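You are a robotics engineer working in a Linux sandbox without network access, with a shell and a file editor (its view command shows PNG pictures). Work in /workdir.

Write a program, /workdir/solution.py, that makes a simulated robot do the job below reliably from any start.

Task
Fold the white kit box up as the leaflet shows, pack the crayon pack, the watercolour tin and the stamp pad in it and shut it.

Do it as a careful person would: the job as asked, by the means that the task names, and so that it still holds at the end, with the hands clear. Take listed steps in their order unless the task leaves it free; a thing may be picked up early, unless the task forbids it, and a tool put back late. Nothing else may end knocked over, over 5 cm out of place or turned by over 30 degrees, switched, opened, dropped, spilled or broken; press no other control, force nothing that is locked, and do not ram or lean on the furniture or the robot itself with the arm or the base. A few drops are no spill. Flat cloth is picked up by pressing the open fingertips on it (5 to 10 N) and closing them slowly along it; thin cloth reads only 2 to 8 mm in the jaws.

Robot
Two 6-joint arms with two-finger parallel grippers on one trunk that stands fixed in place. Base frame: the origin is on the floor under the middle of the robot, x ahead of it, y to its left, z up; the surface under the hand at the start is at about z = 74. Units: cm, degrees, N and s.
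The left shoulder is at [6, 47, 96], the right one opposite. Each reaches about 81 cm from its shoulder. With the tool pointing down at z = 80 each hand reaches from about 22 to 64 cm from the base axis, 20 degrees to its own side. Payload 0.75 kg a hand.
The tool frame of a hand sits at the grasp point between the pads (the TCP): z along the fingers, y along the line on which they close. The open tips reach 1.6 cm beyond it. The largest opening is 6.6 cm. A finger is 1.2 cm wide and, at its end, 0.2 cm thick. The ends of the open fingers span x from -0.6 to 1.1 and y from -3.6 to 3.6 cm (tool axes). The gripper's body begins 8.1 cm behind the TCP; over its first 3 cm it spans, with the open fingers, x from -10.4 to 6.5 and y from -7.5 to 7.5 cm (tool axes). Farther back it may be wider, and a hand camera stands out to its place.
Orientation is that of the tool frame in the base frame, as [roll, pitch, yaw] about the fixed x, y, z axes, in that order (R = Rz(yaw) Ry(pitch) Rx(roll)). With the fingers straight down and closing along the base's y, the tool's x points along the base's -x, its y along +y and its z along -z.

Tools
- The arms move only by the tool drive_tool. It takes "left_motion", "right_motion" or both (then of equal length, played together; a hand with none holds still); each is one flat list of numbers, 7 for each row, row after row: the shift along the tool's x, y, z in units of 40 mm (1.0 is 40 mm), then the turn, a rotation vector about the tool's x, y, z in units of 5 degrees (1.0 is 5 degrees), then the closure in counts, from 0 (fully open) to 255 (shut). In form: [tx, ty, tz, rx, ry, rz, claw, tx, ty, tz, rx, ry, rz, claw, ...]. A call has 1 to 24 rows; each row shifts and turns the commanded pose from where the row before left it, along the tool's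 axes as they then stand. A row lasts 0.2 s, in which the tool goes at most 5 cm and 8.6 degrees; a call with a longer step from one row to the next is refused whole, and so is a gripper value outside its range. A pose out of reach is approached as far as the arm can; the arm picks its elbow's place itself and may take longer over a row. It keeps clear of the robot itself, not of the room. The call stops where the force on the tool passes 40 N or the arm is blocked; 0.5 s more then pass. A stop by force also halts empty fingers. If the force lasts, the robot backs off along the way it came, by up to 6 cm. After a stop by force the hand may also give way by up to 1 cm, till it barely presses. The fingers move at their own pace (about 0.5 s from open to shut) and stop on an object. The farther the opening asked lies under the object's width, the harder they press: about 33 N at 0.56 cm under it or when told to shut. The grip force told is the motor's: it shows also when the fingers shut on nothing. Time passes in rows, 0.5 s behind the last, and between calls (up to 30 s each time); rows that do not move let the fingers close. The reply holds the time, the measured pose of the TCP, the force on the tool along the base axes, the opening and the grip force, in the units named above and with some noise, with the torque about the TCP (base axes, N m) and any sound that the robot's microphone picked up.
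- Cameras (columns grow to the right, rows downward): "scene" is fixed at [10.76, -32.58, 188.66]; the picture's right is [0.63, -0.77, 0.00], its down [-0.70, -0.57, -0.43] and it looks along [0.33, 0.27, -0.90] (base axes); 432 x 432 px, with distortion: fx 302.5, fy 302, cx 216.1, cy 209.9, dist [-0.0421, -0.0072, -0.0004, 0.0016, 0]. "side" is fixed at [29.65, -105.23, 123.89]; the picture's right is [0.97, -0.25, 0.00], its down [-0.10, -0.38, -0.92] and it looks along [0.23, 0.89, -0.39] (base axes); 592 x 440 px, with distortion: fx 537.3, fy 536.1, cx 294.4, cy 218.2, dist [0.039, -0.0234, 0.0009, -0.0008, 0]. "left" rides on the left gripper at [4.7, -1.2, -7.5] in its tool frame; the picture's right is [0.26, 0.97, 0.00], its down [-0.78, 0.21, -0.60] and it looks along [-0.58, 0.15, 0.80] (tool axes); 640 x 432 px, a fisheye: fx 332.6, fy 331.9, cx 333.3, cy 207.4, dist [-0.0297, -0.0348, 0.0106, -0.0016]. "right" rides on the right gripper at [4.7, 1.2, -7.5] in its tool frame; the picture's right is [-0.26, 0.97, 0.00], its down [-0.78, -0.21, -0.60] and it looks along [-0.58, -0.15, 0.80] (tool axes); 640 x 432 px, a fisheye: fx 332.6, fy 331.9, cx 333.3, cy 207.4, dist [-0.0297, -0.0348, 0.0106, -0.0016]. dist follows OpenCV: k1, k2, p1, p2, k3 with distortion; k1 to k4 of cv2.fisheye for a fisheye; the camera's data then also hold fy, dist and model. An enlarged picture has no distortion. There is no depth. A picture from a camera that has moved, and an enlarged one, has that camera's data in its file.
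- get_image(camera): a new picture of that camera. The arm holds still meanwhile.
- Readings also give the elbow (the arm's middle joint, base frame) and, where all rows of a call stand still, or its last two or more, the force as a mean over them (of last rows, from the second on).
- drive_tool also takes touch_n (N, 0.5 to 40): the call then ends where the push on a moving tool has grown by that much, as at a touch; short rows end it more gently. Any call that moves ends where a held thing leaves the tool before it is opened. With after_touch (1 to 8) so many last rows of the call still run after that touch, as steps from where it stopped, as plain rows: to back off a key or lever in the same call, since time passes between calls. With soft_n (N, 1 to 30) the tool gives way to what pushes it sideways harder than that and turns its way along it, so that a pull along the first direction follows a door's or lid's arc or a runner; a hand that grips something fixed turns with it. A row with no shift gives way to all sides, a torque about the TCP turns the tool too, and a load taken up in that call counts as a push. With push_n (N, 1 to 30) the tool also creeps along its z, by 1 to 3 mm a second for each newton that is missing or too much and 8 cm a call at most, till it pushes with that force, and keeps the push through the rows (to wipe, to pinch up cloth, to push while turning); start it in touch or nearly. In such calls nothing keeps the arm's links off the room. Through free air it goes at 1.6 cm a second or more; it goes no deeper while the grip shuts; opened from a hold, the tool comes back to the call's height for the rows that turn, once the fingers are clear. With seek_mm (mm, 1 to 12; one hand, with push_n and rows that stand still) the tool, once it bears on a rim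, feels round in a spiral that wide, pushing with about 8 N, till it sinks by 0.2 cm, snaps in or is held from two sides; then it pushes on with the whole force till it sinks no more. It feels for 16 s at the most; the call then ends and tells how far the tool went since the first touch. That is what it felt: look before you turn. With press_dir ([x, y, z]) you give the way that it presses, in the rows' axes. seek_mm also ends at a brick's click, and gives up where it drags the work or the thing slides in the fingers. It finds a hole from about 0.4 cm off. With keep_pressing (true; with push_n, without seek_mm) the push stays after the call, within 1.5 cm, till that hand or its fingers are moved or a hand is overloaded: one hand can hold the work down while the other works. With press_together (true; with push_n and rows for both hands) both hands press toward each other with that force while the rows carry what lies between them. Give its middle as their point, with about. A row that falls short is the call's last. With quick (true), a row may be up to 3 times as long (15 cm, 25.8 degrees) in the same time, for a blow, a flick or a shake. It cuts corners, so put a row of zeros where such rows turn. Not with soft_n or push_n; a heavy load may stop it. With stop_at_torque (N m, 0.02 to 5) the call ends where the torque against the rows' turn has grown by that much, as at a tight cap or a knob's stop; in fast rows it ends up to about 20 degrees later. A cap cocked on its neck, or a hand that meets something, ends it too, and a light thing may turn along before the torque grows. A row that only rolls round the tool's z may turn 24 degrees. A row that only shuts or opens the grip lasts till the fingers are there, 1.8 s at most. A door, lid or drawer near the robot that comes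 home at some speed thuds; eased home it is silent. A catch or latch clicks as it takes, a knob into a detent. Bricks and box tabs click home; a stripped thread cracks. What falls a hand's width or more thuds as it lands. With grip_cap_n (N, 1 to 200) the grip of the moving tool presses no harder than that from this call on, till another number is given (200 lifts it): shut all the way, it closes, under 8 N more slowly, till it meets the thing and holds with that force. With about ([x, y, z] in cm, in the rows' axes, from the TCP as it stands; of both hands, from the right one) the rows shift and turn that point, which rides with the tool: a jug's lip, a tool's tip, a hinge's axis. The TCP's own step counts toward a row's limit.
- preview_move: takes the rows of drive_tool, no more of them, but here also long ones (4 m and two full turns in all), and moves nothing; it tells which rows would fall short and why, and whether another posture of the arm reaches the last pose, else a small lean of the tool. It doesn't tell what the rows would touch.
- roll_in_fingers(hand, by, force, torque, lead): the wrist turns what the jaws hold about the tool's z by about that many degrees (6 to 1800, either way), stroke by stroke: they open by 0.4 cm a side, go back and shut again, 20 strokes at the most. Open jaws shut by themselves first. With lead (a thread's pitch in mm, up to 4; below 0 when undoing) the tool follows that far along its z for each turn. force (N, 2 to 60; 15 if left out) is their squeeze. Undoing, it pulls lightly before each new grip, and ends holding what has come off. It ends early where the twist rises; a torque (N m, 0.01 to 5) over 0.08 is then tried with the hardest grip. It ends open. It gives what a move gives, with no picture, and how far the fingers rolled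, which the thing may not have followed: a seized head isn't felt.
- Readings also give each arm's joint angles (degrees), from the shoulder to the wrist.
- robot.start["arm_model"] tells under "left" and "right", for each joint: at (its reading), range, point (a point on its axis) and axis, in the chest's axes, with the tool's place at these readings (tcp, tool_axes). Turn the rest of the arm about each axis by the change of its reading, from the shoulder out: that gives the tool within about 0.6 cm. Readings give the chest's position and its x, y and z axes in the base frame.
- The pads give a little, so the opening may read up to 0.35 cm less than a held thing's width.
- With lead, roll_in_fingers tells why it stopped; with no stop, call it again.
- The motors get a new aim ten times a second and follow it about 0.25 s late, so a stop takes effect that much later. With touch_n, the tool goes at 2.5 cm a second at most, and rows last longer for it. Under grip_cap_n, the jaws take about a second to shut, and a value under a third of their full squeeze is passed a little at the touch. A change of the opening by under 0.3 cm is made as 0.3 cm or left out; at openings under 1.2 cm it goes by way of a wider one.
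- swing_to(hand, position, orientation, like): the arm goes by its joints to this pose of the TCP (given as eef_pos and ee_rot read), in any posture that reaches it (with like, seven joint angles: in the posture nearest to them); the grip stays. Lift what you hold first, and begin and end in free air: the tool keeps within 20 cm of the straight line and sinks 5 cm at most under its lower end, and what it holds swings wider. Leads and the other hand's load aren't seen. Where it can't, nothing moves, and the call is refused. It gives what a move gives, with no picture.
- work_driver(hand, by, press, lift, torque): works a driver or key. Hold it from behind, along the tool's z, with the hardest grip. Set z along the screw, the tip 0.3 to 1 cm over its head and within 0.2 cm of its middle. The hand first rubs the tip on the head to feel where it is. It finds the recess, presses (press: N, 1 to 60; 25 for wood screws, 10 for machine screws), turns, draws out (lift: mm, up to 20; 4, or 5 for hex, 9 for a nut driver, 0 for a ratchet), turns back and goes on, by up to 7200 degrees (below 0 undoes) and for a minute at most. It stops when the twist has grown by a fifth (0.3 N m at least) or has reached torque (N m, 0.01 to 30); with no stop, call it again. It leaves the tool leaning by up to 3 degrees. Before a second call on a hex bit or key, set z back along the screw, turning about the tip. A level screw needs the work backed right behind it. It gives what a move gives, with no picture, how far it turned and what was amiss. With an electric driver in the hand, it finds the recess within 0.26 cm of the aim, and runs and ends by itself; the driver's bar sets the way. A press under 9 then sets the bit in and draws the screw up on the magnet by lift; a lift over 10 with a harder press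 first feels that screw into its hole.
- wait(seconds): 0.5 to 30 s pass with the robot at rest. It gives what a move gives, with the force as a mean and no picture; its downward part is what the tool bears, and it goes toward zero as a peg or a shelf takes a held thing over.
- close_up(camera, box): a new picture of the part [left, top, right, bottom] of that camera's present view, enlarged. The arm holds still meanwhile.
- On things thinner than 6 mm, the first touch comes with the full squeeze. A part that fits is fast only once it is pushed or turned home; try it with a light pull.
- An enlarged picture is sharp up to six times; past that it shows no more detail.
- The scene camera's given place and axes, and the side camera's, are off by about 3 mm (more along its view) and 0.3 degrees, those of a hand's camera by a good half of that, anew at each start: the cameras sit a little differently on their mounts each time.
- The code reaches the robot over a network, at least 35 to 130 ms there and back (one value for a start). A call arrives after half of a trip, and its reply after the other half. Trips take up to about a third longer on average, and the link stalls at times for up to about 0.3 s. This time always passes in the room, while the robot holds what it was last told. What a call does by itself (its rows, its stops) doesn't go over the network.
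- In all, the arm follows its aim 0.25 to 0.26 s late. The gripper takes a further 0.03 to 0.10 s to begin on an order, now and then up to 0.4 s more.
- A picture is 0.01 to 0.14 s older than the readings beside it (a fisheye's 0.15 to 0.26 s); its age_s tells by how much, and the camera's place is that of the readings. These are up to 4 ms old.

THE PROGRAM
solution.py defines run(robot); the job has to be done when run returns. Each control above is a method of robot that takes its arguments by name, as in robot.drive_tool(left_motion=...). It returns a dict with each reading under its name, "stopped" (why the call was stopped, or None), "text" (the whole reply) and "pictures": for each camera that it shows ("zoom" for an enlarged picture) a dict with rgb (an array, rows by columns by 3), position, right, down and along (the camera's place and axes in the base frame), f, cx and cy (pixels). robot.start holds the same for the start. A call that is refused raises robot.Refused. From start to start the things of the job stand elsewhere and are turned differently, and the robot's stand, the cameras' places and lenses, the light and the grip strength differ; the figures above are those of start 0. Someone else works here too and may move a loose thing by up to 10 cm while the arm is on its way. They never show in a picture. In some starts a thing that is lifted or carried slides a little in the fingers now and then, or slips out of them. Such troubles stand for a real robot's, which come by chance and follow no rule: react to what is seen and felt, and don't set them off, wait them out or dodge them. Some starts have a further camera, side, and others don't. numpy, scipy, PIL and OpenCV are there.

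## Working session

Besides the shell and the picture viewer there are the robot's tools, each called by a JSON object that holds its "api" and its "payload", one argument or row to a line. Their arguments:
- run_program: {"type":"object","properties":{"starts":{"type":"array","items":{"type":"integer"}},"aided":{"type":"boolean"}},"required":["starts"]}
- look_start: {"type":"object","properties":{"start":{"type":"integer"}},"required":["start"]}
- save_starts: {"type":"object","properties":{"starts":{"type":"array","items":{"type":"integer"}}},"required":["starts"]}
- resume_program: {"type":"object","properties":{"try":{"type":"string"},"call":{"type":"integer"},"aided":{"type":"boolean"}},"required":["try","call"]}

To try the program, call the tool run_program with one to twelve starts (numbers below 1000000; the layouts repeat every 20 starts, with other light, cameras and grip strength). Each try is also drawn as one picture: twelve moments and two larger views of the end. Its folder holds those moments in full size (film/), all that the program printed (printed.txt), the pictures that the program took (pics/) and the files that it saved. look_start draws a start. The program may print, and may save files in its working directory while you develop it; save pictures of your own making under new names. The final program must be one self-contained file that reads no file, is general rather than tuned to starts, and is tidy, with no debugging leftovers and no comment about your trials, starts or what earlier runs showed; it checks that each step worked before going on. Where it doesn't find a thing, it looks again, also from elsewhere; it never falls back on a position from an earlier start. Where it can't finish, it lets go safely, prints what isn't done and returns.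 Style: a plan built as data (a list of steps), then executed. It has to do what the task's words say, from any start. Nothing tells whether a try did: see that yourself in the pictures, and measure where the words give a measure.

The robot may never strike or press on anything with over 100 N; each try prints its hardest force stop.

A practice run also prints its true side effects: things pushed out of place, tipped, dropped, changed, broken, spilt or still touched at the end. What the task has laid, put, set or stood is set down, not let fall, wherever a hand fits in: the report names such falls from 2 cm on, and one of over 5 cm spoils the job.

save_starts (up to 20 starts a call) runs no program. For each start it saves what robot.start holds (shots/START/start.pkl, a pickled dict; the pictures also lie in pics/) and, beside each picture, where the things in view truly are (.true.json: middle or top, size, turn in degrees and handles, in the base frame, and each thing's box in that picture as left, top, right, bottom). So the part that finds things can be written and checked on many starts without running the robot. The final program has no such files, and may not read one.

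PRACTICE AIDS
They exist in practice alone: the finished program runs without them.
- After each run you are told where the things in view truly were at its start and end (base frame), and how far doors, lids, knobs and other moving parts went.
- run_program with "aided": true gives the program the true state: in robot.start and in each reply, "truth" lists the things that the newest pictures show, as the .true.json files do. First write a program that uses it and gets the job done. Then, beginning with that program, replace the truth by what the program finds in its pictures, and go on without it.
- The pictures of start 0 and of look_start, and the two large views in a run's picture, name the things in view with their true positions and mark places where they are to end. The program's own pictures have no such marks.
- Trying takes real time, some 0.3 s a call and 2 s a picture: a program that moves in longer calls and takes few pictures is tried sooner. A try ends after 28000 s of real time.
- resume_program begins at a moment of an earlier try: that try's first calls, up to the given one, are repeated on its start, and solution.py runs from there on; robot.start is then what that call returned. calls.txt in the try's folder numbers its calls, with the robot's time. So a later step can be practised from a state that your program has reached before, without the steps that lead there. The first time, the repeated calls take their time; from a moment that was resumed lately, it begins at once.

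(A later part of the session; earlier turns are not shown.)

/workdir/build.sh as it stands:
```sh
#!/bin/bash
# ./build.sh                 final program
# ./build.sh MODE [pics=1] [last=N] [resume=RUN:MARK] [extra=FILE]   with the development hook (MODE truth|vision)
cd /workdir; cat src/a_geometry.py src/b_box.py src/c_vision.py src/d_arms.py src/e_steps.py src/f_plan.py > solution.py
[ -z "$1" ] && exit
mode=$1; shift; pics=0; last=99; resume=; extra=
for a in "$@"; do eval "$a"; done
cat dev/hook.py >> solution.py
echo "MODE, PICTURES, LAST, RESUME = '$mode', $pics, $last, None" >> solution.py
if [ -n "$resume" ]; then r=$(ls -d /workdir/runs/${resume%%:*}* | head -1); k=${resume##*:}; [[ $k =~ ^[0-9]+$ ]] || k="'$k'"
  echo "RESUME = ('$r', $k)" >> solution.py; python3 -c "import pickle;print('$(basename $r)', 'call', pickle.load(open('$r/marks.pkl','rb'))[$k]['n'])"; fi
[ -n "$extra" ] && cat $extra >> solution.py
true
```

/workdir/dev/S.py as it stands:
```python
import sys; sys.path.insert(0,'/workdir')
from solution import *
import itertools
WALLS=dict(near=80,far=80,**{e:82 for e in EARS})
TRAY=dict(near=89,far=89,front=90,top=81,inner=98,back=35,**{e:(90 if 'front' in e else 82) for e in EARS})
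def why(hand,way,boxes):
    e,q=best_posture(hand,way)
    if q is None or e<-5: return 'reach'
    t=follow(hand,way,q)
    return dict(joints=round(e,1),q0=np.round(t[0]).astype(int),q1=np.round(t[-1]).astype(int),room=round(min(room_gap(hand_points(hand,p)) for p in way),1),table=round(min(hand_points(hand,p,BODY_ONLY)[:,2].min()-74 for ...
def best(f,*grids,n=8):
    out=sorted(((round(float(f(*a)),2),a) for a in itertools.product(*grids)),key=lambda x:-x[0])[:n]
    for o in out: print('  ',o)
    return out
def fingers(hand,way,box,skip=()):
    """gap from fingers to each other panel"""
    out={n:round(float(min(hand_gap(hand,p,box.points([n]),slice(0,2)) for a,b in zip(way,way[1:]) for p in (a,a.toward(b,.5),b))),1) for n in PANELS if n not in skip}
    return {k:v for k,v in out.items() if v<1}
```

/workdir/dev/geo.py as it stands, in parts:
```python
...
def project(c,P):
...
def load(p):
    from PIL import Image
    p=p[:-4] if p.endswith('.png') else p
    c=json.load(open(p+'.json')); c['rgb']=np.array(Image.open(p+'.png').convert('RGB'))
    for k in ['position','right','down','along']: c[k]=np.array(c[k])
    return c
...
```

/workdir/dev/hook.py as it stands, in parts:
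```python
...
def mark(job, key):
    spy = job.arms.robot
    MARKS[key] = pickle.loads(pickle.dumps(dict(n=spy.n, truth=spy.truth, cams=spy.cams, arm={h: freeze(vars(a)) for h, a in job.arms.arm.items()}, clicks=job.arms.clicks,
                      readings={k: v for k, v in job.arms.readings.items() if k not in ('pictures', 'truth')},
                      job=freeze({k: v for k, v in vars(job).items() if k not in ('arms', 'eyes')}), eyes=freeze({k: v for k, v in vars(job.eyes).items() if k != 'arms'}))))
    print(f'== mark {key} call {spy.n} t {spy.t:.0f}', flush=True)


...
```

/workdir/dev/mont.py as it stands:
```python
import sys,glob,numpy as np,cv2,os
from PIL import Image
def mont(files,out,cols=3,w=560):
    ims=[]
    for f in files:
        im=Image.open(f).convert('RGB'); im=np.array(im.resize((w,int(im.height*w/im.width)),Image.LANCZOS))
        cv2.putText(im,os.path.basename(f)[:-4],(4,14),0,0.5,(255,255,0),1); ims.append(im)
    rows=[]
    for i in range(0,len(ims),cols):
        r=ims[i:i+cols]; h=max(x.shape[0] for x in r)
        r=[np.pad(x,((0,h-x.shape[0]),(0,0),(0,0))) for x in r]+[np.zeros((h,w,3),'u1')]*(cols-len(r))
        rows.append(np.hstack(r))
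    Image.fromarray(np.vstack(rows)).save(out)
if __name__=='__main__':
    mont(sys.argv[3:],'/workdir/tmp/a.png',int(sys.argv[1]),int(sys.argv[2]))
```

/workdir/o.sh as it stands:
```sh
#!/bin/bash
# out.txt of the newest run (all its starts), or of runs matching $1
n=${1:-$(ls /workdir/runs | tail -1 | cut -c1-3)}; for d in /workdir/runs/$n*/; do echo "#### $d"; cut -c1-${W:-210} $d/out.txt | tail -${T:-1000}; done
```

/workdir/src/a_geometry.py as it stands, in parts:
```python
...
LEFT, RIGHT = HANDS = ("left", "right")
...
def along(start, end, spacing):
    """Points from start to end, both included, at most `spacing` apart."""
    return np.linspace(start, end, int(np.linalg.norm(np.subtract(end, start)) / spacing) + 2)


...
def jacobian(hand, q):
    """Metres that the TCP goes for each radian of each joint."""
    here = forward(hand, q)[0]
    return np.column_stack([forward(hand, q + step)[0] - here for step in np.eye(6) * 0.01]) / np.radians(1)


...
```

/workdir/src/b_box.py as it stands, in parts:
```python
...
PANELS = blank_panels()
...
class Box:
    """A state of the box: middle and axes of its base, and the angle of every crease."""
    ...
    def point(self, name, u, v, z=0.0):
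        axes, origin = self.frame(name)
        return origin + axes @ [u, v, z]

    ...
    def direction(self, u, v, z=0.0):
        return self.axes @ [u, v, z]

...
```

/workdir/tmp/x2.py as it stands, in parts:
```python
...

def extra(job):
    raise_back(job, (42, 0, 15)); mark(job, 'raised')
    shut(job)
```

{"api": "resume_program", "payload": {
  "try": "073_start4",
  "call": 573,
  "aided": true
}}

```text
start 4: the program ran to its end; ended at 761 s after 11 calls; force stops 0; side effects: none; picture: runs/078_start4/film.png
truly, at the start (base frame, cm): white kit box middle [39.1, -1.5, 74.1], turned -159.0 degrees; crayon pack middle [36.7, 34.2, 75.4], turned -100.0 degrees; white kit box inside top [39.1, -1.6, 74.3], turned -159.0 degrees; watercolour tin middle [45.7, 32.1, 75.4], turned -105.0 degrees; stamp pad middle [54.6, 29.9, 75.5], turned -99.0 degrees; white kit box right front ear middle [24.0, 4.3, 74.1], turned to -0.0 degrees (shut 90.0, open 0.0); white kit box right side middle [27.8, -5.8, 74.1], turned to 0.0 degrees (shut 90.0, open 0.0); white kit box front wall middle [35.2, 8.6, 74.1], turned to -0.0 degrees (shut 90.0, open 0.0); white kit box wall top middle [34.2, 11.4, 74.1], turned to -0.0 degrees (shut 90.0, open 0.0); white kit box inner wall middle [33.1, 14.2, 74.1], turned to -0.0 degrees (shut 90.0, open 0.0); white kit box right back ear middle [31.6, -15.8, 74.1], turned to 0.0 degrees (shut 90.0, open 0.0); white kit box back wall middle [42.9, -11.6, 74.1], turned to -0.0 degrees (shut 90.0, open 0.0); white kit box left front ear middle [46.5, 12.9, 74.1], turned to -0.0 degrees (shut 90.0, open 0.0); white kit box left side middle [50.3, 2.8, 74.1], turned to 0.0 degrees (shut 90.0, open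 0.0); goods board middle [45.7, 32.1, 74.3], turned -103.0 degrees; white kit box left back ear middle [54.2, -7.2, 74.1], turned to 0.0 degrees (shut 90.0, open 0.0)
truly, at the end (base frame, cm): white kit box middle [41.8, 5.3, 74.1], turned -175.0 degrees; crayon pack middle [36.7, 34.2, 75.4], turned -100.0 degrees; white kit box inside top [41.8, 5.1, 74.3], turned -175.0 degrees; watercolour tin middle [45.7, 32.1, 75.4], turned -105.0 degrees; stamp pad middle [54.6, 29.9, 75.5], turned -99.0 degrees; white kit box right lid wing middle [35.0, -15.7, 79.5], turned to 102.2 degrees (shut 90.0, open 0.0); white kit box lid flap middle [44.1, -22.9, 82.0], turned to 62.9 degrees (shut 90.0, open 0.0); white kit box lid middle [43.5, -15.3, 77.5], turned to 8.2 degrees (shut 90.0, open 0.0); white kit box left lid wing middle [52.0, -14.3, 79.5], turned to 102.2 degrees (shut 90.0, open 0.0); white kit box right back ear middle [35.8, -4.1, 76.9], turned to 69.1 degrees (shut 90.0, open 0.0); white kit box back wall middle [42.7, -5.5, 74.6], turned to 10.0 degrees (shut 90.0, open 0.0); white kit box left back ear middle [49.0, -2.4, 76.9], turned to 81.2 degrees (shut 90.0, open 0.0); white kit box wall top middle [41.1, 13.1, 79.5], turned to 78.4 degrees (shut 90.0, open 0.0); goods board middle [45.7, 32.1, 74.3], turned -103.0 degrees; white kit box right front ear middle [34.6, 12.5, 76.9], turned to 89.9 degrees (shut 90.0, open 0.0); white kit box right side middle [32.3, 4.5, 76.8], turned to 88.6 degrees (shut 90.0, open 0.0)
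truly, parts that move: white kit box right front ear turns from 90 (shut) to 0 (open) degrees: -0 at the start, -0 to 89.9 on the way, 89.9 at the end; white kit box right side turns from 90 (shut) to 0 (open) degrees: 0 at the start, 0 to 88.6 on the way, 88.6 at the end; white kit box front wall turns from 90 (shut) to 0 (open) degrees: -0 at the start, -0 to 89.6 on the way, 89.6 at the end; white kit box wall top turns from 90 (shut) to 0 (open) degrees: -0 at the start, -0 to 78.4 on the way, 78.4 at the end; white kit box inner wall turns from 90 (shut) to 0 (open) degrees: -0 at the start, -0 to 100.7 on the way, 100.7 at the end; white kit box right back ear turns from 90 (shut) to 0 (open) degrees: 0 at the start, 0 to 69.1 on the way, 69.1 at the end; white kit box back wall turns from 90 (shut) to 0 (open) degrees: -0 at the start, -0 to 10 on the way, 10 at the end; white kit box left front ear turns from 90 (shut) to 0 (open) degrees: -0 at the start, -0 to 89.8 on the way, 89.8 at the end
```

```bash
cd /workdir; ./o.sh
```

```text
#### /workdir/runs/078_start4/
[580] 756s approach: [41.8  5.  74.1] th 3 up [ 0. -0.] front=90 top=78 inner=101 back=10 lid=7 flap=64 near=89 NFE=90 NBE=69 NW=102 far=89 FFE=90 FBE=81 FW=102
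Traceback (most recent call last):
  File "solution.py", line 1370, in extra
    raise_back(job, (42, 0, 15)); mark(job, 'raised')
    ~~~~~~~~~~^^^^^^^^^^^^^^^^^^
  File "solution.py", line 1323, in raise_back
    box = job.take([grip], lambda box: sliding(box, hold_at) + rising(box.placed(*hold_at)), opening=3.0, depth=5.0)
  File "solution.py", line 677, in take
    self.check_hold(grips)
    ~~~~~~~~~~~~~~~^^^^^^^
  File "solution.py", line 683, in check_hold
    raise Setback(f"the {grip.hand} hand does not hold the {grip.panel}")
<run_path>.Setback: the right hand does not hold the flap
    {} 
```

```bash
cd /workdir; python3 dev/mont.py 2 800 runs/078_start4/v*.png runs/078_start4/film/$(ls runs/078_start4/film | tail -1); tail -12 runs/078_start4/calls.txt; python3 - <<'E'
import pickle,numpy as np
L=pickle.load(open('runs/078_start4/log.pkl','rb'))
for e in L: print(e['joints'], e['fresh']); print(e['truth']['lid flap'])
E
```

```text
573 743.8 s close_up
574 745.3 s drive_tool
575 748.9 s swing_to
576 754.4 s drive_tool
577 756.0 s drive_tool
578 756.2 s close_up
579 756.3 s close_up
580 756.5 s get_image
581 757.4 s drive_tool
582 758.6 s drive_tool
583 759.7 s drive_tool
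584 760.8 s drive_tool
{'left': array([ 31.96233002, -20.31073546, 131.29666887,   1.39893819,
        51.35397604,  -3.67275369]), 'right': array([ 65.74862037,  13.93308252, 148.48206675,  67.95443986,
       -53.16637594,  -8.23951692])} ['white kit box', 'crayon pack', 'inside', 'watercolour tin', 'stamp pad', 'right lid wing', 'lid flap', 'lid', 'right back ear', 'left lid wing', 'back wall', 'goods board', 'wall top', 'right front ear', 'left back ear', 'front wall']
{'name': 'white kit box lid flap', 'centre': [43.3, -23.3, 81.8], 'handles': [[43.3, -23.5, 83.3]], 'moves': 'turns', 'axis': [-1.0, -0.05, 0.0], 'pivot': [43.3, -22.9, 79.6], 'now': 63.7, 'shut_open': [90.0, 0.0]}
```

View /workdir/tmp/a.png

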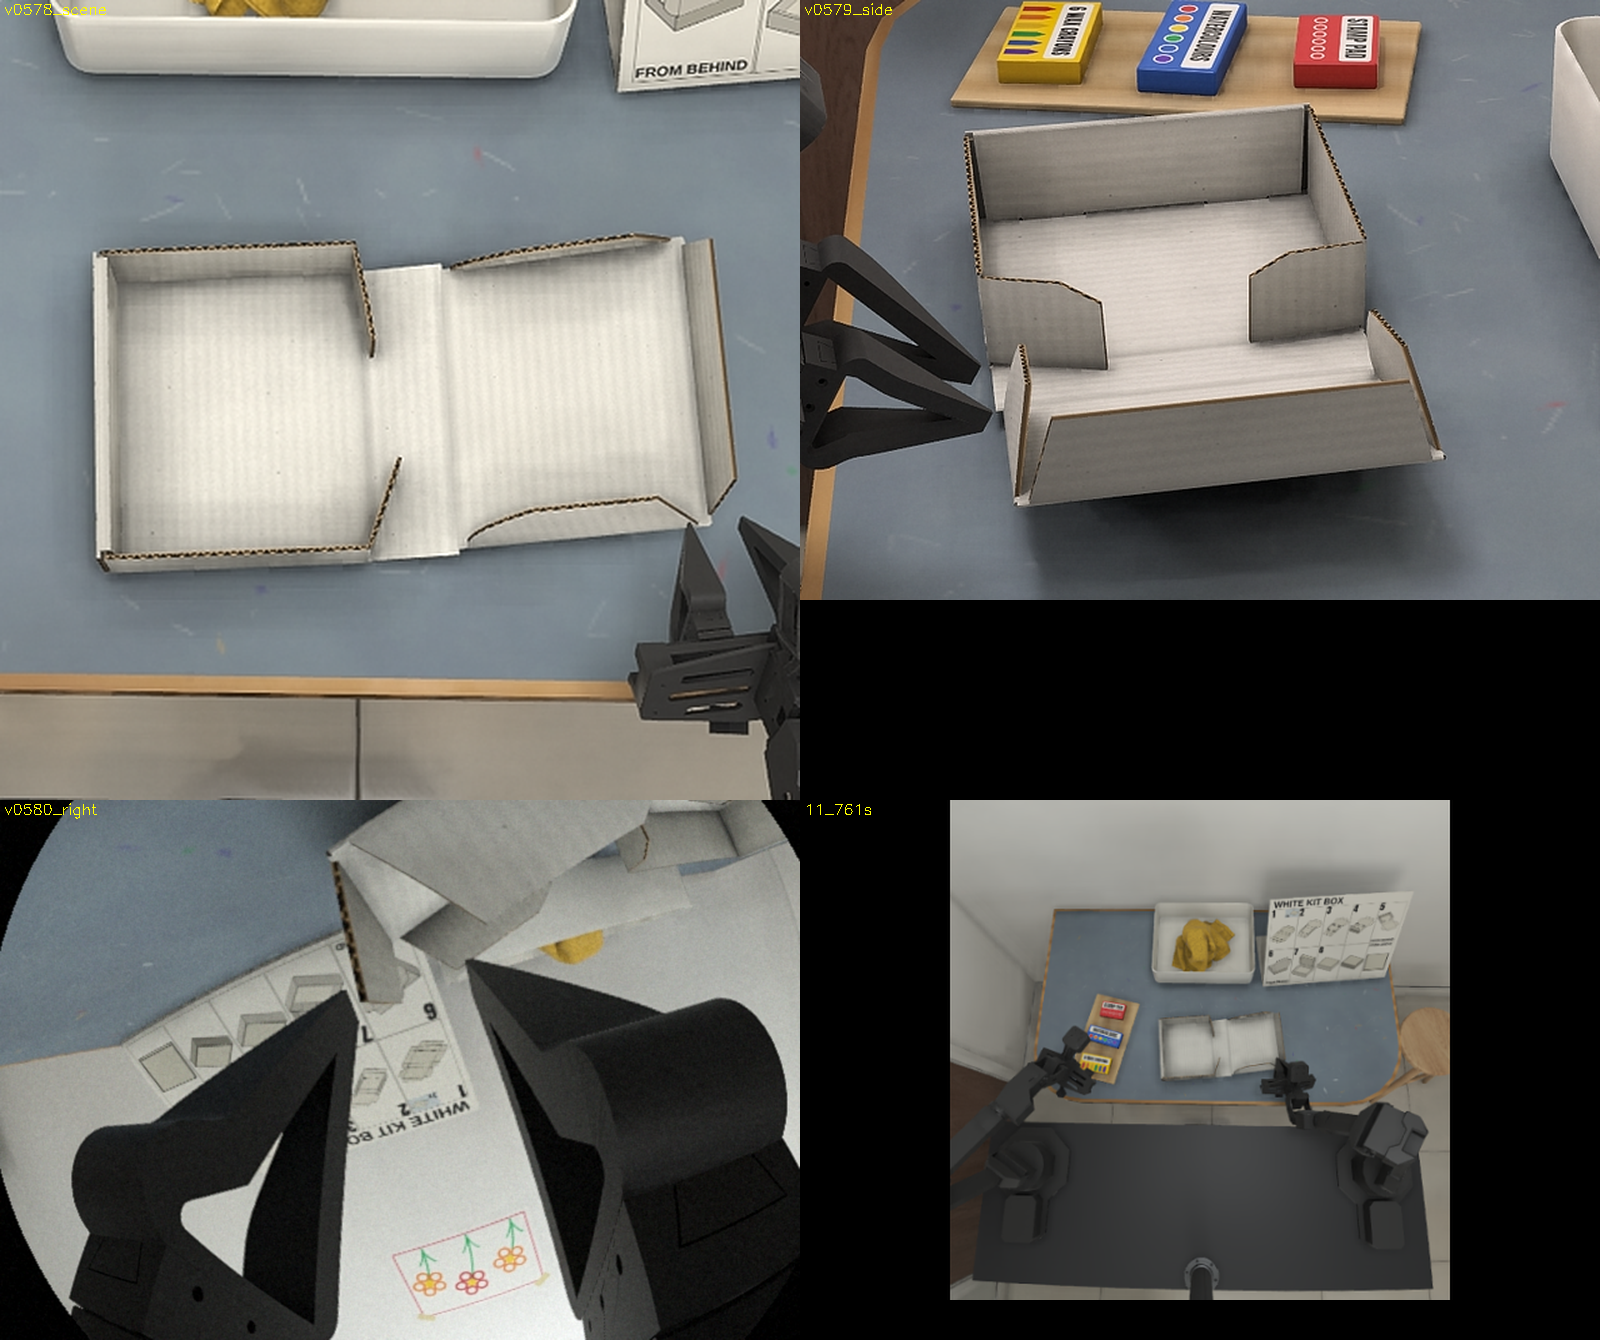

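```bash
cd /workdir; cat > dev/ov.py <<'E'
"""overlay true box on the pictures of a log entry: python3 dev/ov.py RUN N"""
import sys,glob,pickle; sys.path.insert(0,'/workdir/dev')
from S import *
import geo
d=glob.glob(f'/workdir/runs/{sys.argv[1]}*')[0]; L=pickle.load(open(d+'/log.pkl','rb')); ims=[]
for e in L:
    if str(e['n']) not in sys.argv[2:]: continue
    b=Box(*e['true'])
    for cam,p,_ in e['shots']:
        im=cv2.imread(d+'/'+p['rgb']); s=800/im.shape[1]; im=cv2.resize(im,None,fx=s,fy=s,interpolation=cv2.INTER_CUBIC)
        for n,pa in PANELS.items():
            r=pa.outline
            for a,c in zip(r,r[1:]+r[:1]):
                P=along(b.point(n,*a),b.point(n,*c),1.0)
                if ((P-p['position'])@p['along']).min()>0: cv2.polylines(im,[np.int32(((geo.project(p,P)+.5)*s-.5)*16)],False,(0,0,255),1,cv2.LINE_AA,4)
        f=f'/workdir/tmp/ov{len(ims)}.png'; cv2.imwrite(f,im); ims.append(f)
import os; os.system(f'python3 /workdir/dev/mont.py {2 if len(ims)<5 else 3} {800 if len(ims)<5 else 640} '+' '.join(ims))
E
python3 dev/ov.py 078 580
```

```text
(no output)
```

View /workdir/tmp/a.png

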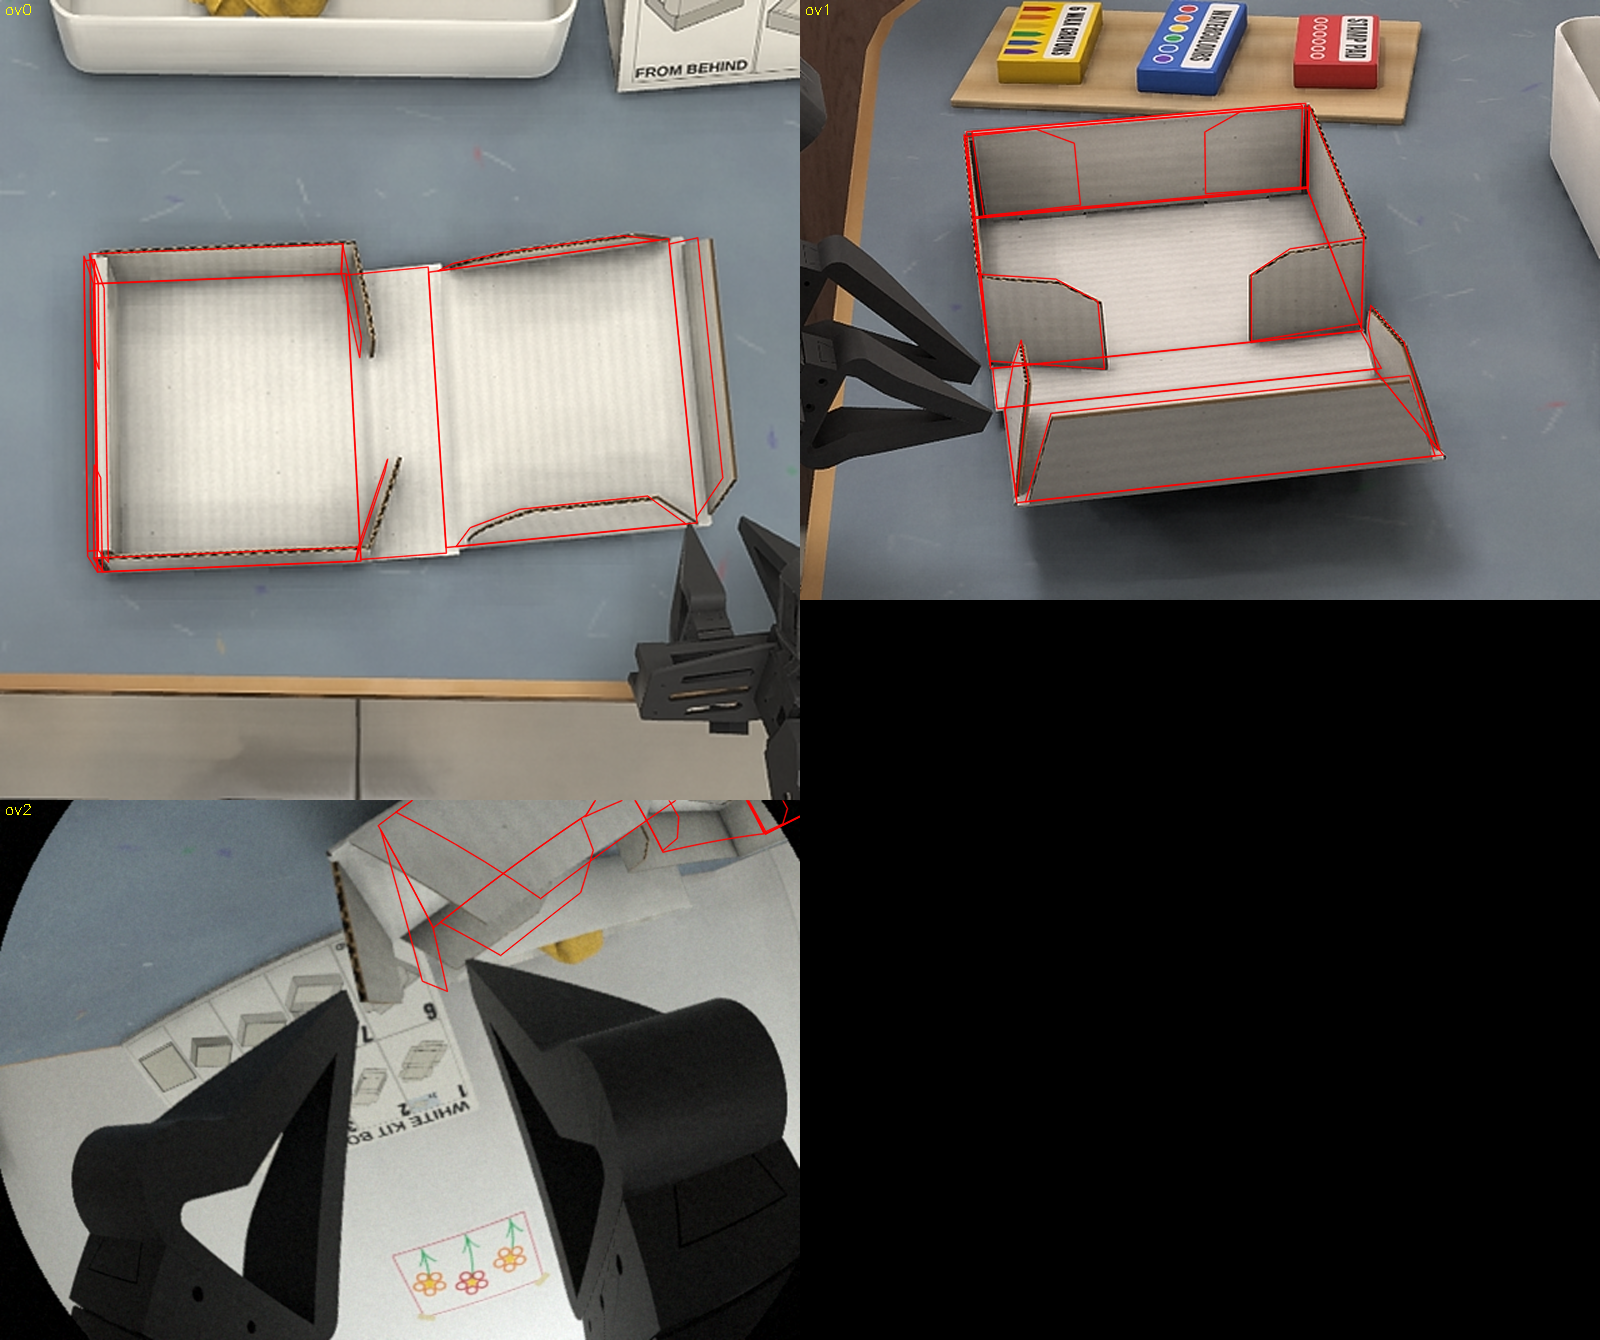

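```bash
cd /workdir; python3 - <<'E'
s=open('tmp/x2.py').read()
s=s.replace("def extra(job):\n","""def extra(job):
    J = jacobian(RIGHT, np.array([65, 14, 148, 68, -53, -8.])) * np.radians(1) * 100
    job.arms.arm[RIGHT].error = np.linalg.pinv(J) @ job.box.direction(0, 1.3, 0.2); print(job.arms.arm[RIGHT].error)
""").replace("; mark(job, 'raised')","; job.arms.arm[RIGHT].error = np.zeros(6); mark(job, 'raised')").replace("opening=3.0","opening=3.6")
open('tmp/x2.py','w').write(s)
E
./build.sh truth pics=1 last=13 resume=073_start4:13 extra=tmp/x2.py; python3 dev/dry2.py 4
```

```text
073_start4 call 573
[ 0.84  0.22 -1.25 -0.55  0.45  0.  ]
ease 0.7383226672441813
clicks 2
END [42.   0.  74.1] th 15 up [0. 0.] front=90 top=78 inner=101 back=90 lid=50 flap=64 near=89 NFE=90 NBE=69 NW=102 far=89 FFE=90 FBE=81 FW=102 real 1
```

{"api": "resume_program", "payload": {
  "try": "073_start4",
  "call": 573,
  "aided": true
}}

```text
start 4: the program ran to its end; ended at 838 s after 96 calls; force stops 0; side effects: none; picture: runs/079_start4/film.png
truly, at the start (base frame, cm): white kit box middle [39.1, -1.5, 74.1], turned -159.0 degrees; crayon pack middle [36.7, 34.2, 75.4], turned -100.0 degrees; white kit box inside top [39.1, -1.6, 74.3], turned -159.0 degrees; watercolour tin middle [45.7, 32.1, 75.4], turned -105.0 degrees; stamp pad middle [54.6, 29.9, 75.5], turned -99.0 degrees; white kit box right front ear middle [24.0, 4.3, 74.1], turned to -0.0 degrees (shut 90.0, open 0.0); white kit box right side middle [27.8, -5.8, 74.1], turned to 0.0 degrees (shut 90.0, open 0.0); white kit box front wall middle [35.2, 8.6, 74.1], turned to -0.0 degrees (shut 90.0, open 0.0); white kit box wall top middle [34.2, 11.4, 74.1], turned to -0.0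 degrees (shut 90.0, open 0.0); white kit box inner wall middle [33.1, 14.2, 74.1], turned to -0.0 degrees (shut 90.0, open 0.0); white kit box right back ear middle [31.6, -15.8, 74.1], turned to 0.0 degrees (shut 90.0, open 0.0); white kit box back wall middle [42.9, -11.6, 74.1], turned to -0.0 degrees (shut 90.0, open 0.0); white kit box left front ear middle [46.5, 12.9, 74.1], turned to -0.0 degrees (shut 90.0, open 0.0); white kit box left side middle [50.3, 2.8, 74.1], turned to 0.0 degrees (shut 90.0, open 0.0); goods board middle [45.7, 32.1, 74.3], turned -103.0 degrees; white kit box left back ear middle [54.2, -7.2, 74.1], turned to 0.0 degrees (shut 90.0, open 0.0)
truly, at the end (base frame, cm): white kit box middle [41.6, 0.7, 74.1], turned -165.0 degrees; crayon pack middle [36.7, 34.2, 75.4], turned -100.0 degrees; white kit box inside top [41.7, 0.5, 74.3], turned -165.0 degrees; watercolour tin middle [45.7, 32.1, 75.4], turned -105.0 degrees; stamp pad middle [54.6, 29.9, 75.5], turned -99.0 degrees; white kit box wall top middle [39.6, 8.3, 79.6], turned to 71.6 degrees (shut 90.0, open 0.0); white kit box front wall middle [39.5, 8.6, 76.8], turned to 89.8 degrees (shut 90.0, open 0.0); white kit box inner wall middle [39.7, 7.9, 77.1], turned to 107.2 degrees (shut 90.0, open 0.0); white kit box right back ear middle [37.5, -9.0, 76.9], turned to 80.3 degrees (shut 90.0, open 0.0); white kit box back wall middle [44.5, -9.7, 74.3], turned to 2.2 degrees (shut 90.0, open 0.0); white kit box left back ear middle [50.1, -5.5, 76.9], turned to 82.4 degrees (shut 90.0, open 0.0); white kit box left front ear middle [45.9, 10.0, 76.9], turned to 89.6 degrees (shut 90.0, open 0.0); white kit box right front ear middle [33.3, 6.5, 76.9], turned to 89.9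 degrees (shut 90.0, open 0.0); white kit box right side middle [32.5, -1.8, 76.8], turned to 88.4 degrees (shut 90.0, open 0.0); white kit box left side middle [50.8, 3.2, 76.8], turned to 88.4 degrees (shut 90.0, open 0.0); white kit box lid middle [47.2, -19.6, 75.6], turned to 7.0 degrees (shut 90.0, open 0.0)
truly, parts that move: white kit box right front ear turns from 90 (shut) to 0 (open) degrees: -0 at the start, -0 to 90.6 on the way, 89.9 at the end; white kit box right side turns from 90 (shut) to 0 (open) degrees: 0 at the start, 0 to 88.6 on the way, 88.4 at the end; white kit box front wall turns from 90 (shut) to 0 (open) degrees: -0 at the start, -0 to 90.5 on the way, 89.8 at the end; white kit box wall top turns from 90 (shut) to 0 (open) degrees: -0 at the start, -0 to 78.4 on the way, 71.6 at the end; white kit box inner wall turns from 90 (shut) to 0 (open) degrees: -0 at the start, -0 to 107.2 on the way, 107.2 at the end; white kit box right back ear turns from 90 (shut) to 0 (open) degrees: 0 at the start, 0 to 118.2 on the way, 80.3 at the end; white kit box back wall turns from 90 (shut) to 0 (open) degrees: -0 at the start, -0 to 42.9 on the way, 2.2 at the end; white kit box left front ear turns from 90 (shut) to 0 (open) degrees: -0 at the start, -0 to 90.2 on the way, 89.6 at the end
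```

```bash
cd /workdir; ./o.sh
```

```text
#### /workdir/runs/079_start4/
[ 0.84  0.22 -1.25 -0.55  0.45  0.  ]
[580] 756s approach: [41.8  5.  74.1] th 3 up [ 0. -0.] front=90 top=78 inner=101 back=10 lid=7 flap=64 near=89 NFE=90 NBE=69 NW=102 far=89 FFE=90 FBE=81 FW=102
[587] 761s take: [40.4  5.6 74.2] th 6 up [0. 0.] flap=67 | R [ -5.2 -28.5   7.9] e[ 0.2  0.3 -0.2] F[-3 -3  5] w0.19
[594] 770s approach: [41.6  0.3 74.4] th 15 up [-0.  2.]  | R [ -4.9 -28.7   8.5] e[ 0.2 -0.1  0.2] F[-2  0  4] w0.19
[602] 775s raise_back: [41.7  0.2 74.1] th 16 up [0. 0.]  | L [ 0.9 -1.2  0.3] e[-0.1 -0.2 -0. ] F[ 4 -8 18] w0.0 | R [ -4.9 -28.9   8.1] e[ 0.3 -0.1  0.2] F[-1  0  3] w0.19
[607] 779s raise_back: [41.7  0.3 74.1] th 17 up [ 0. -0.] back=12 lid=55 | L [ 0.9 -1.2  0.3] e[ 0.  -0.2 -0. ] F[ 2 -6 18] w0.0 | R [ -5.6 -18.4  16.7] e[-0.2  0.1 -0.5] F[-8 -4  0] w0.19
[612] 782s raise_back: [41.7  0.3 74.4] th 17 up [ 0. -2.] top=74 inner=105 back=14 lid=42 flap=60 | L [ 0.9 -1.2  0.3] e[ 0.  -0.2  0.3] F[-1  1 25] w0.0
[617] 784s raise_back: [41.6  0.3 74.4] th 16 up [ 0. -2.] top=72 inner=107 back=16 lid=22 flap=54 | L [ 0.9 -1.2  0.3] e[-0.1 -0.1  0.3] F[ 0  1 27] w0.0
[622] 787s raise_back: [41.6  0.6 74.1] th 15 up [ 0. -0.] back=43 lid=25 flap=60 NBE=118 FBE=119 | L [ 0.9 -1.2  0.3] e[ 0.   0.1 -0. ] F[ 1  0 22] w0.0
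[629] 798s raise_back: [41.6  0.7 74.2] th 15 up [0. 0.] back=48 lid=20 flap=63 NBE=80 FBE=82
== mark raised call 629 t 798
[635] 808s approach: [41.6  0.7 74.1] th 15 up [-0.  0.] lid=38 | R [-10.3 -15.6  18.2] e[-0.3 -0.1  0.2] F[ 2  3 -4] w2.48
ease 1.05
[647] 825s approach: [41.6  0.7 74.1] th 15 up [0. 0.] back=-0 lid=-0 flap=49 | L [0.2 8.1 5.4] e[ 0.2  0.3 -0. ] F[-1  4 20] w0.0 | R [  0.3 -22.8   6.6] e[ 0.3 -0.2 -0. ] F[-5  0  3] w6.56
[652] 829s shut: [41.6  0.7 74.1] th 15 up [ 0. -0.] back=2 lid=7 | L [0.2 8.  5.4] e[ 0.2  0.3 -0. ] F[-3  7 23] w0.0 | R [ -0.1 -10.8   6. ] e[-0.  -0.  -0.4] F[-6 -1  4] w6.59
[656] 831s shut: [41.6  0.7 74.1] th 15 up [ 0. -0.]  | L [0.2 8.1 5.4] e[ 0.2  0.3 -0. ] F[-2  5 21] w0.0
[660] 833s shut: [41.6  0.7 74.1] th 15 up [ 0. -0.]  | L [0.2 8.1 5.4] e[ 0.2  0.3 -0. ] F[-2  6 21] w0.0
[664] 835s shut: [41.6  0.7 74.1] th 15 up [ 0. -0.]  | L [0.2 8.1 5.4] e[ 0.2  0.3 -0. ] F[-1  5 20] w0.0
== mark forked call 664 t 835
[669] 838s shut: [41.6  0.7 74.2] th 15 up [ 0. -0.] 
Traceback (most recent call last):
  File "solution.py", line 1373, in extra
    shut(job)
    ~~~~^^^^^
  File "solution.py", line 1355, in shut
    arms.go(LEFT, tuck(box).backed(3)); arms.settle({LEFT: tuck(box).backed(0.5)})
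    ~~~~~~~^^^^^^^^^^^^^^^^^^^^^^^^^^^
  File "solution.py", line 507, in go
    self.move({hand: way}, **options)
    ~~~~~~~~~^^^^^^^^^^^^^^^^^^^^^^^^
  File "solution.py", line 498, in move
    raise Setback(f"a way is beyond the {hand} arm's joints")
<run_path>.Setback: a way is beyond the left arm's joints
    {'hand': 'left', 'q': None, 'joints': {'left': array([  36.19,   25.51,  119.24,   96.36,   26.01, -126.02])}} 
```

```bash
cd /workdir; grep -E "==|BE=" runs/070_start4/out.txt | cut -c1-170; grep -E "==|BE=|back=" runs/072_start4/out.txt runs/073_start4/out.txt | cut -d: -f2- | cut -c1-150
```

```text
== mark 0 call 4 t 4
== crease the inner wall as a handle
== mark 1 call 50 t 53
== raise the near side wall
[96] 103s carry_out: [ 40.6 -12.6  74.2] th 11 up [0. 0.] near=78 NBE=-1
== mark 2 call 96 t 103
== raise the far side wall
== mark 3 call 146 t 172
== fold in the first two ears
[160] 187s take: [36.3 -4.2 74.1] th 20 up [0. 0.] NBE=4 FFE=2 | L [10.  11.6  2.5] e[-0.1  0.1 -0.4] F[-1  5  6] w0.19 | R [-10.  -11.4   2.8] e[0.3 0.1 0. ] F[-3 -2  4]
[173] 220s carry_out: [35.6  1.4 74.2] th -17 up [-0. -0.] NBE=84 FFE=84
== mark 4 call 173 t 220
== fold in the other two ears
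[180] 232s approach: [35.6  1.4 74.2] th -17 up [0. 0.] NBE=80
[187] 236s take: [35.6  1.3 74.2] th -17 up [ 0. -0.] NFE=-3 far=80 FBE=-6 | L [-10.   11.4   2.8] e[ 0.  -0.2 -0. ] F[-4  3  5] w0.19 | R [ 10.1 -11.5   2.5] e[-0.1  0. 
[199] 266s carry_out: [39.2 -5.4 74.2] th -22 up [0. 0.] NFE=82 FBE=82
== mark 5 call 199 t 266
== crease the back wall
[230] 297s crease_back: [36.8 -8.4 82.3] th -34 up [-0. 86.] top=-3 inner=13 back=86 near=75 NBE=88 FBE=88 | L [-5.  16.2 -0.1] e[0.1 0.2 0.1] F[-9  1 -7] w0.19 | R [-0. 
[239] 313s carry_out: [38.1 -2.9 74.5] th -23 up [-0.  2.] top=2 inner=43 back=38 lid=-3 NBE=80 FBE=82
== mark 6 call 239 t 313
== raise the front wall
== mark 7 call 276 t 348
== roll the inner wall over
[378] 493s carry_out: [33.   0.8 74.1] th 11 up [0. 0.] NBE=69
== mark 8 call 378 t 493
END [33.   0.8 74.1] th 11 up [0. 0.] front=90 top=78 inner=101 back=16 lid=-2 near=89 NFE=90 NBE=69 far=90 FFE=90 FBE=81 real 823
== mark 8 call 378 t 0
== raise the lid
[382] 497s approach: [33.   0.8 74.2] th 11 up [0. 0.] front=90 top=78 inner=101 back=7 lid=-2 near=89 NFE=90 NBE=69 far=90 FFE=90 FBE=81
[393] 505s take: [31.8  1.  75.7] th 13 up [3. 7.] back=10 lid=2 flap=35 | R [ -1.6 -30.5   5.9] e[ 0.3 -0.1  0.3] F[ 5 -2  0] w0.19
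== mark 9 call 428 t 545
== fold the near wing
== mark 10 call 451 t 578
== fold the flap
== mark 11 call 473 t 605
== fold the far wing
[485] 618s take: [42.7  0.1 75.2] th -24 up [2. 5.] back=8 lid=33 FW=12 | R [ 11.6 -18.2   6.3] e[0.3 0.3 0.2] F[-1  0  0] w0.19
== mark 12 call 497 t 637
== flatten the wings
END [42.2  2.8 74.2] th -11 up [-0.  0.] front=90 top=78 inner=101 back=10 lid=16 flap=64 near=89 NFE=90 NBE=69 NW=66 far=89 FFE=90 FBE=81 FW=60 real 
== mark 12 call 497 t 0
== flatten the wings
[504] 652s approach: [42.3  3.4 74.2] th -14 up [0. 0.] front=90 top=78 inner=101 back=10 lid=27 flap=64 near=89 NFE=90 NBE=69 NW=64 far=89 FFE=90 FBE
== mark 13 call 573 t 744
== shut the lid
[691] 830s carry_out: [40.9 16.2 74.1] th -4 up [-0.  0.] back=22 lid=48
END [40.9 16.2 74.1] th -4 up [-0.  0.] front=90 top=81 inner=98 back=22 lid=48 flap=64 near=89 NFE=90 NBE=80 NW=102 far=89 FFE=90 FBE=81 FW=102 real 
```

```bash
cd /workdir; sed -n '/crease the back wall/,$p' runs/070_start4/out.txt | cut -c1-200 | head -40; cut -c1-190 runs/071_start4/out.txt runs/072_start4/out.txt | head -40
```

```text
== crease the back wall
[203] 271s approach: [39.2 -5.4 74.2] th -22 up [-0. -0.] FFE=81
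[209] 275s take: [39.4 -5.4 74.2] th -21 up [-0. -0.]  | L [-5.1 14.9  1.8] e[-0.1 -0.2 -0.1] F[-6  1  3] w0.19
[216] 284s approach: [41.  -2.  74.2] th -34 up [ 0. -0.]  | L [-5.1 15.   1.8] e[0.2 0.3 0. ] F[-5  0  4] w0.19
[224] 288s crease_back: [41.1 -2.  74.1] th -34 up [ 0. -0.]  | L [-5.1 15.   1.8] e[0.2 0.3 0. ] F[-3 -1  3] w0.19 | R [ -0.1 -12.8   0.4] e[-0.   0.2 -0. ] F[-1  7 12] w0.0
[230] 297s crease_back: [36.8 -8.4 82.3] th -34 up [-0. 86.] top=-3 inner=13 back=86 near=75 NBE=88 FBE=88 | L [-5.  16.2 -0.1] e[0.1 0.2 0.1] F[-9  1 -7] w0.19 | R [-0.  -8.1  4.7] e[-0.  -0.  -0.1] 
[239] 313s carry_out: [38.1 -2.9 74.5] th -23 up [-0.  2.] top=2 inner=43 back=38 lid=-3 NBE=80 FBE=82
== mark 6 call 239 t 313
== raise the front wall
[243] 319s approach: [38.1 -2.9 74.5] th -23 up [-0.  2.] 
[250] 323s take: [38.2 -3.  74.7] th -22 up [-2.  2.]  | L [ 4.1 15.5  1.4] e[-0.  -0.  -0.4] F[ 3  0 -1] w0.19
[257] 333s approach: [38.1 -1.9 74.2] th 12 up [-0.  0.] back=13 | L [ 4.1 15.2  1.6] e[ 0.2 -0.3  0.2] F[ 3 -2  1] w0.19
[265] 338s raise_front: [38.1 -1.9 74.1] th 12 up [-0. -0.]  | L [ 4.2 15.2  1.6] e[ 0.2 -0.3  0.2] F[ 2 -3  1] w0.19 | R [ 0.  -0.7  0.7] e[ 0.   0.3 -0.1] F[11 11 18] w0.0
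[271] 345s raise_front: [38.1 -2.1 74.1] th 11 up [-0. -0.] front=91 top=-1 inner=6 NFE=90 FFE=90 | L [4.5 8.1 8.1] e[0.4 0.  0.3] F[-5 13  7] w0.19 | R [ 0.  -0.7  0.7] e[ 0.   0.  -0.1] F[ 7  6 20] 
[276] 348s carry_out: [38.1 -2.2 74.1] th 11 up [-0. -0.] front=48 top=2 inner=34 NFE=82 FFE=81 | R [ 0.  -0.7  0.7] e[-0.   0.  -0.1] F[ 6  6 20] w0.0
== mark 7 call 276 t 348
== roll the inner wall over
[282] 358s approach: [38.  -2.2 74.1] th 11 up [-0. -0.]  | L [ 6.  13.9  7.6] e[ 0.1  0.2 -0.2] F[ 2 -1  2] w0.0 | R [ 0.  -0.7  0.7] e[-0.1 -0.  -0.1] F[ 5  5 20] w0.0
[290] 369s roll_over: [38.  -2.2 74.1] th 11 up [ 0. -0.] front=93 top=9 inner=66 NFE=102 FFE=102 | L [6.  6.2 7. ] e[ 0.1 -0.5  1.1] F[-1 -2 13] w0.0 | R [ 0.  -0.7  0.7] e[-0.1 -0.  -0.1] F[ 5  5 20
[296] 377s roll_over: [38.  -2.2 74.1] th 11 up [-0. -0.] inner=69 NFE=105 FFE=105 | L [6.  6.  6.8] e[ 0.1 -0.9  2. ] F[-3 -1 17] w0.0 | R [ 0.  -0.7  0.7] e[-0.1 -0.1 -0.1] F[ 5  3 20] w0.0
[302] 384s roll_over: [38.  -2.2 74.1] th 11 up [ 0. -0.] inner=71 | L [7.  6.4 6.8] e[ 1.  -0.9  2.9] F[ 0  2 24] w0.0 | R [ 0.  -0.7  0.7] e[-0.1 -0.1 -0.1] F[ 4  4 20] w0.0
[308] 392s roll_over: [38.  -2.3 74.1] th 11 up [ 0. -0.]  | L [7.  6.4 6.7] e[ 1.1 -1.2  3.4] F[-2  2 26] w0.0 | R [ 0.  -0.7  0.7] e[-0.1 -0.1 -0.1] F[ 4  3 20] w0.0
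[314] 400s roll_over: [38.  -2.3 74.1] th 11 up [-0. -0.] inner=75 | L [7.2 6.5 6.8] e[ 1.2 -1.4  3.9] F[ 0 -1 28] w0.0 | R [ 0.  -0.7  0.7] e[-0.1 -0.1 -0.1] F[ 3  3 20] w0.0
[320] 407s roll_over: [38.  -2.3 74.1] th 11 up [ 0. -0.] inner=78 | L [7.2 6.5 6.8] e[ 1.2 -1.7  4.4] F[-1 -1 32] w0.0 | R [ 0.  -0.7  0.7] e[-0.1 -0.1 -0.1] F[ 4  3 19] w0.0
[326] 414s roll_over: [38.  -2.3 74.1] th 11 up [ 0. -0.]  | L [7.3 6.6 6.8] e[ 1.3 -2.   4.9] F[-1 -3 34] w0.0 | R [ 0.  -0.7  0.7] e[-0.1 -0.1 -0.1] F[ 3  3 20] w0.0
[331] 421s roll_over: [38.  -2.3 74.1] th 11 up [-0. -0.]  | L [7.3 6.5 6.8] e[ 1.3 -2.   4.9] F[-2 -2 33] w0.0 | R [ 0.  -0.7  0.7] e[-0.1 -0.1 -0.1] F[ 3  3 21] w0.0
[336] 427s roll_over: [38.  -2.3 74.1] th 11 up [-0. -0.] front=90 inner=84 NFE=102 FFE=102 | L [7.2 6.5 6.7] e[ 1.2 -2.   4.9] F[-1 -3 33] w0.0 | R [ 0.  -0.7  0.7] e[-0.1 -0.1 -0.1] F[ 4  2 21] w0.0
[349] 449s roll_over: [38.3 -1.4 77.8] th 14 up [ -0. -27.] top=53 inner=124 near=90 NFE=90 far=90 FFE=90 | L [6.7 4.9 3.7] e[ 0.7 -2.6  2. ] F[  1 -14  15] w0.0 | R [-5.3  8.   3.2] e[-0.1  0.6  1.2]
[358] 460s roll_over: [38.4 -1.6 77.5] th 15 up [  0. -24.] top=63 inner=117 | L [6.7 4.7 3.6] e[ 0.8 -3.   2.4] F[ -4 -11  24] w0.0 | R [-5.3  8.   3.2] e[-0.   0.5  1.1] F[-6 -8  9] w1.51
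  [361] TXT heard: click, click
[367] 470s roll_over: [38.6 -1.6 77.6] th 15 up [  0. -25.] top=80 inner=100 | L [6.7 4.7 3.4] e[ 0.9 -3.3  2.5] F[ -4 -12  26] w0.0 | R [-5.3  8.1  3.1] e[0.1 0.5 1. ] F[-5 -8  6] w1.62
[378] 493s carry_out: [33.   0.8 74.1] th 11 up [0. 0.] NBE=69
== mark 8 call 378 t 493
END [33.   0.8 74.1] th 11 up [0. 0.] front=90 top=78 inner=101 back=16 lid=-2 near=89 NFE=90 NBE=69 far=90 FFE=90 FBE=81 real 823
== mark 8 call 378 t 0
== lift the lid
[382] 498s approach: [33.   0.8 74.2] th 11 up [0. 0.] front=90 top=78 inner=101 back=7 lid=-2 near=89 NFE=90 NBE=69 far=90 FFE=90 FBE=81
[386] 500s approach: [33.   0.8 74.2] th 11 up [0. 0.] 
[393] 505s take: [31.7  0.8 75.5] th 14 up [3. 6.] back=10 lid=1 flap=34 | R [ -3.6 -30.4   5.6] e[ 0.4 -0.1  0.3] F[4 0 1] w0.19
[398] 512s lift_lid: [38.4  9.2 78.1] th 11 up [  4. -24.] lid=10 flap=39 | R [ -4.7 -28.6   8.6] e[-0. -0.  0.] F[-5 -4 -4] w0.19
[403] 520s carry_out: [36.3 -0.3 74.2] th 19 up [0. 0.] lid=-1 flap=16
NOT DONE lift the lid
END [36.3 -0.3 74.2] th 19 up [0. 0.] front=90 top=78 inner=101 back=10 flap=16 near=89 NFE=90 NBE=71 far=90 FFE=90 FBE=81 real 45
== mark 8 call 378 t 0
== raise the lid
[382] 497s approach: [33.   0.8 74.2] th 11 up [0. 0.] front=90 top=78 inner=101 back=7 lid=-2 near=89 NFE=90 NBE=69 far=90 FFE=90 FBE=81
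[386] 499s approach: [33.   0.8 74.2] th 11 up [0. 0.] 
[393] 505s take: [31.8  1.  75.7] th 13 up [3. 7.] back=10 lid=2 flap=35 | R [ -1.6 -30.5   5.9] e[ 0.3 -0.1  0.3] F[ 5 -2  0] w0.19
[400] 513s approach: [40.4  0.9 74.4] th 5 up [1. 0.]  | R [ -1.7 -30.4   6. ] e[0.3 0.  0.2] F[-3  0  1] w0.19
[409] 519s raise_lid: [40.5  0.7 75.5] th 5 up [0. 9.] lid=15 flap=32 | L [  0.1 -10.8   1. ] e[ 0.2 -0.  -0. ] F[ 3 -1 19] w0.0 | R [ -1.7 -28.9   9.7] e[0.4 0.1 0.2] F[-3  1 -1] w0.19
[415] 527s raise_lid: [40.5  0.7 75.5] th 5 up [ 0. 10.] lid=87 flap=7 | L [  0.2 -10.7   1. ] e[ 0.3 -0.   0. ] F[ 2  0 20] w0.0 | R [ -2.7 -11.1  18.4] e[-0.9  0.4 -0.6] F[-14  -7  -1] w0.
[423] 540s raise_lid: [39.   1.2 75.5] th 6 up [ 0. 10.] lid=30 | R [ -1.5 -27.3  12.9] e[ 0.  -0.2 -0.2] F[0 0 2] w0.19
[428] 545s carry_out: [40.8 -1.6 74.1] th 14 up [-0. -0.] lid=32 flap=17
== mark 9 call 428 t 545
== fold the near wing
[433] 555s approach: [40.8 -1.6 74.1] th 14 up [-0. -0.] 
[441] 561s take: [41.2 -1.  74.7] th 12 up [-2.  1.] lid=35 | R [-11.  -21.7   8.1] e[0.4 0.2 0.6] F[-1 -2 -1] w0.19
[446] 571s fold_lid_edge: [38.9 -4.5 80. ] th 16 up [-0. 30.] lid=22 NW=117 | R [ -7.1 -20.5   8.3] e[ 0.3  0.1 -0.1] F[-4  2  3] w0.19
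[451] 578s carry_out: [40.5  0.1 74.1] th 11 up [ 0. -0.] lid=28 NW=64
== mark 10 call 451 t 578
== fold the flap
[456] 586s approach: [40.5  0.1 74.1] th 11 up [ 0. -0.] 
[463] 590s take: [39.4  0.  74.8] th 14 up [2. 2.] lid=30 flap=20 | R [ -2.  -26.1  12.8] e[-0.1  0.2 -0.3] F[1 1 2] w0.19
[468] 598s fold_lid_edge: [41.7 -0.1 79. ] th 3 up [ 3. 23.] lid=18 flap=113 | R [ -3.1 -25.7   8.9] e[ 0.1  0.1 -0.1] F[-4 -4  5] w0.19
[473] 605s carry_out: [43.1  0.3 74.1] th -25 up [-0. -0.] lid=26 flap=64 | R [ -2.6 -25.9  15. ] e[0.1 0.1 0.1] F[ 0  1 -4] w2.48
== mark 11 call 473 t 605
== fold the far wing
[478] 613s approach: [43.1  0.3 74.1] th -25 up [ 0. -0.] 
[485] 618s take: [42.7  0.1 75.2] th -24 up [2. 5.] back=8 lid=33 FW=12 | R [ 11.6 -18.2   6.3] e[0.3 0.3 0.2] F[-1  0  0] w0.19
[491] 629s fold_lid_edge: [39.2  1.2 78.7] th -19 up [ 4. 20.] lid=13 FW=107 | R [  9.3 -20.2   5.3] e[0.1 0.5 0.3] F[1 2 3] w0.19
[497] 637s carry_out: [42.3  3.4 74.1] th -14 up [-0. -0.] lid=27 FW=61 | R [ 11.1 -19.4  10.4] e[ 0.2 -0.  -0.3] F[-1  1 -4] w2.48
== mark 12 call 497 t 637
== flatten the wings
[503] 644s approach: [42.3  3.4 74.1] th -14 up [-0. -0.]  | R [ 11.3 -19.4  10.8] e[ 0.4 -0.   0.1] F[ 1  2 -3] w2.48
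```

```bash
cd /workdir; ls runs/070_start4/v02[2-7]*side.png; python3 dev/mont.py 3 620 $(ls runs/070_start4/v02[2-7]*side.png | head -9)
```

```text
runs/070_start4/v0222_side.png
runs/070_start4/v0228_side.png
runs/070_start4/v0239_side.png
runs/070_start4/v0242_side.png
runs/070_start4/v0249_side.png
runs/070_start4/v0255_side.png
runs/070_start4/v0263_side.png
runs/070_start4/v0269_side.png
runs/070_start4/v0275_side.png
```

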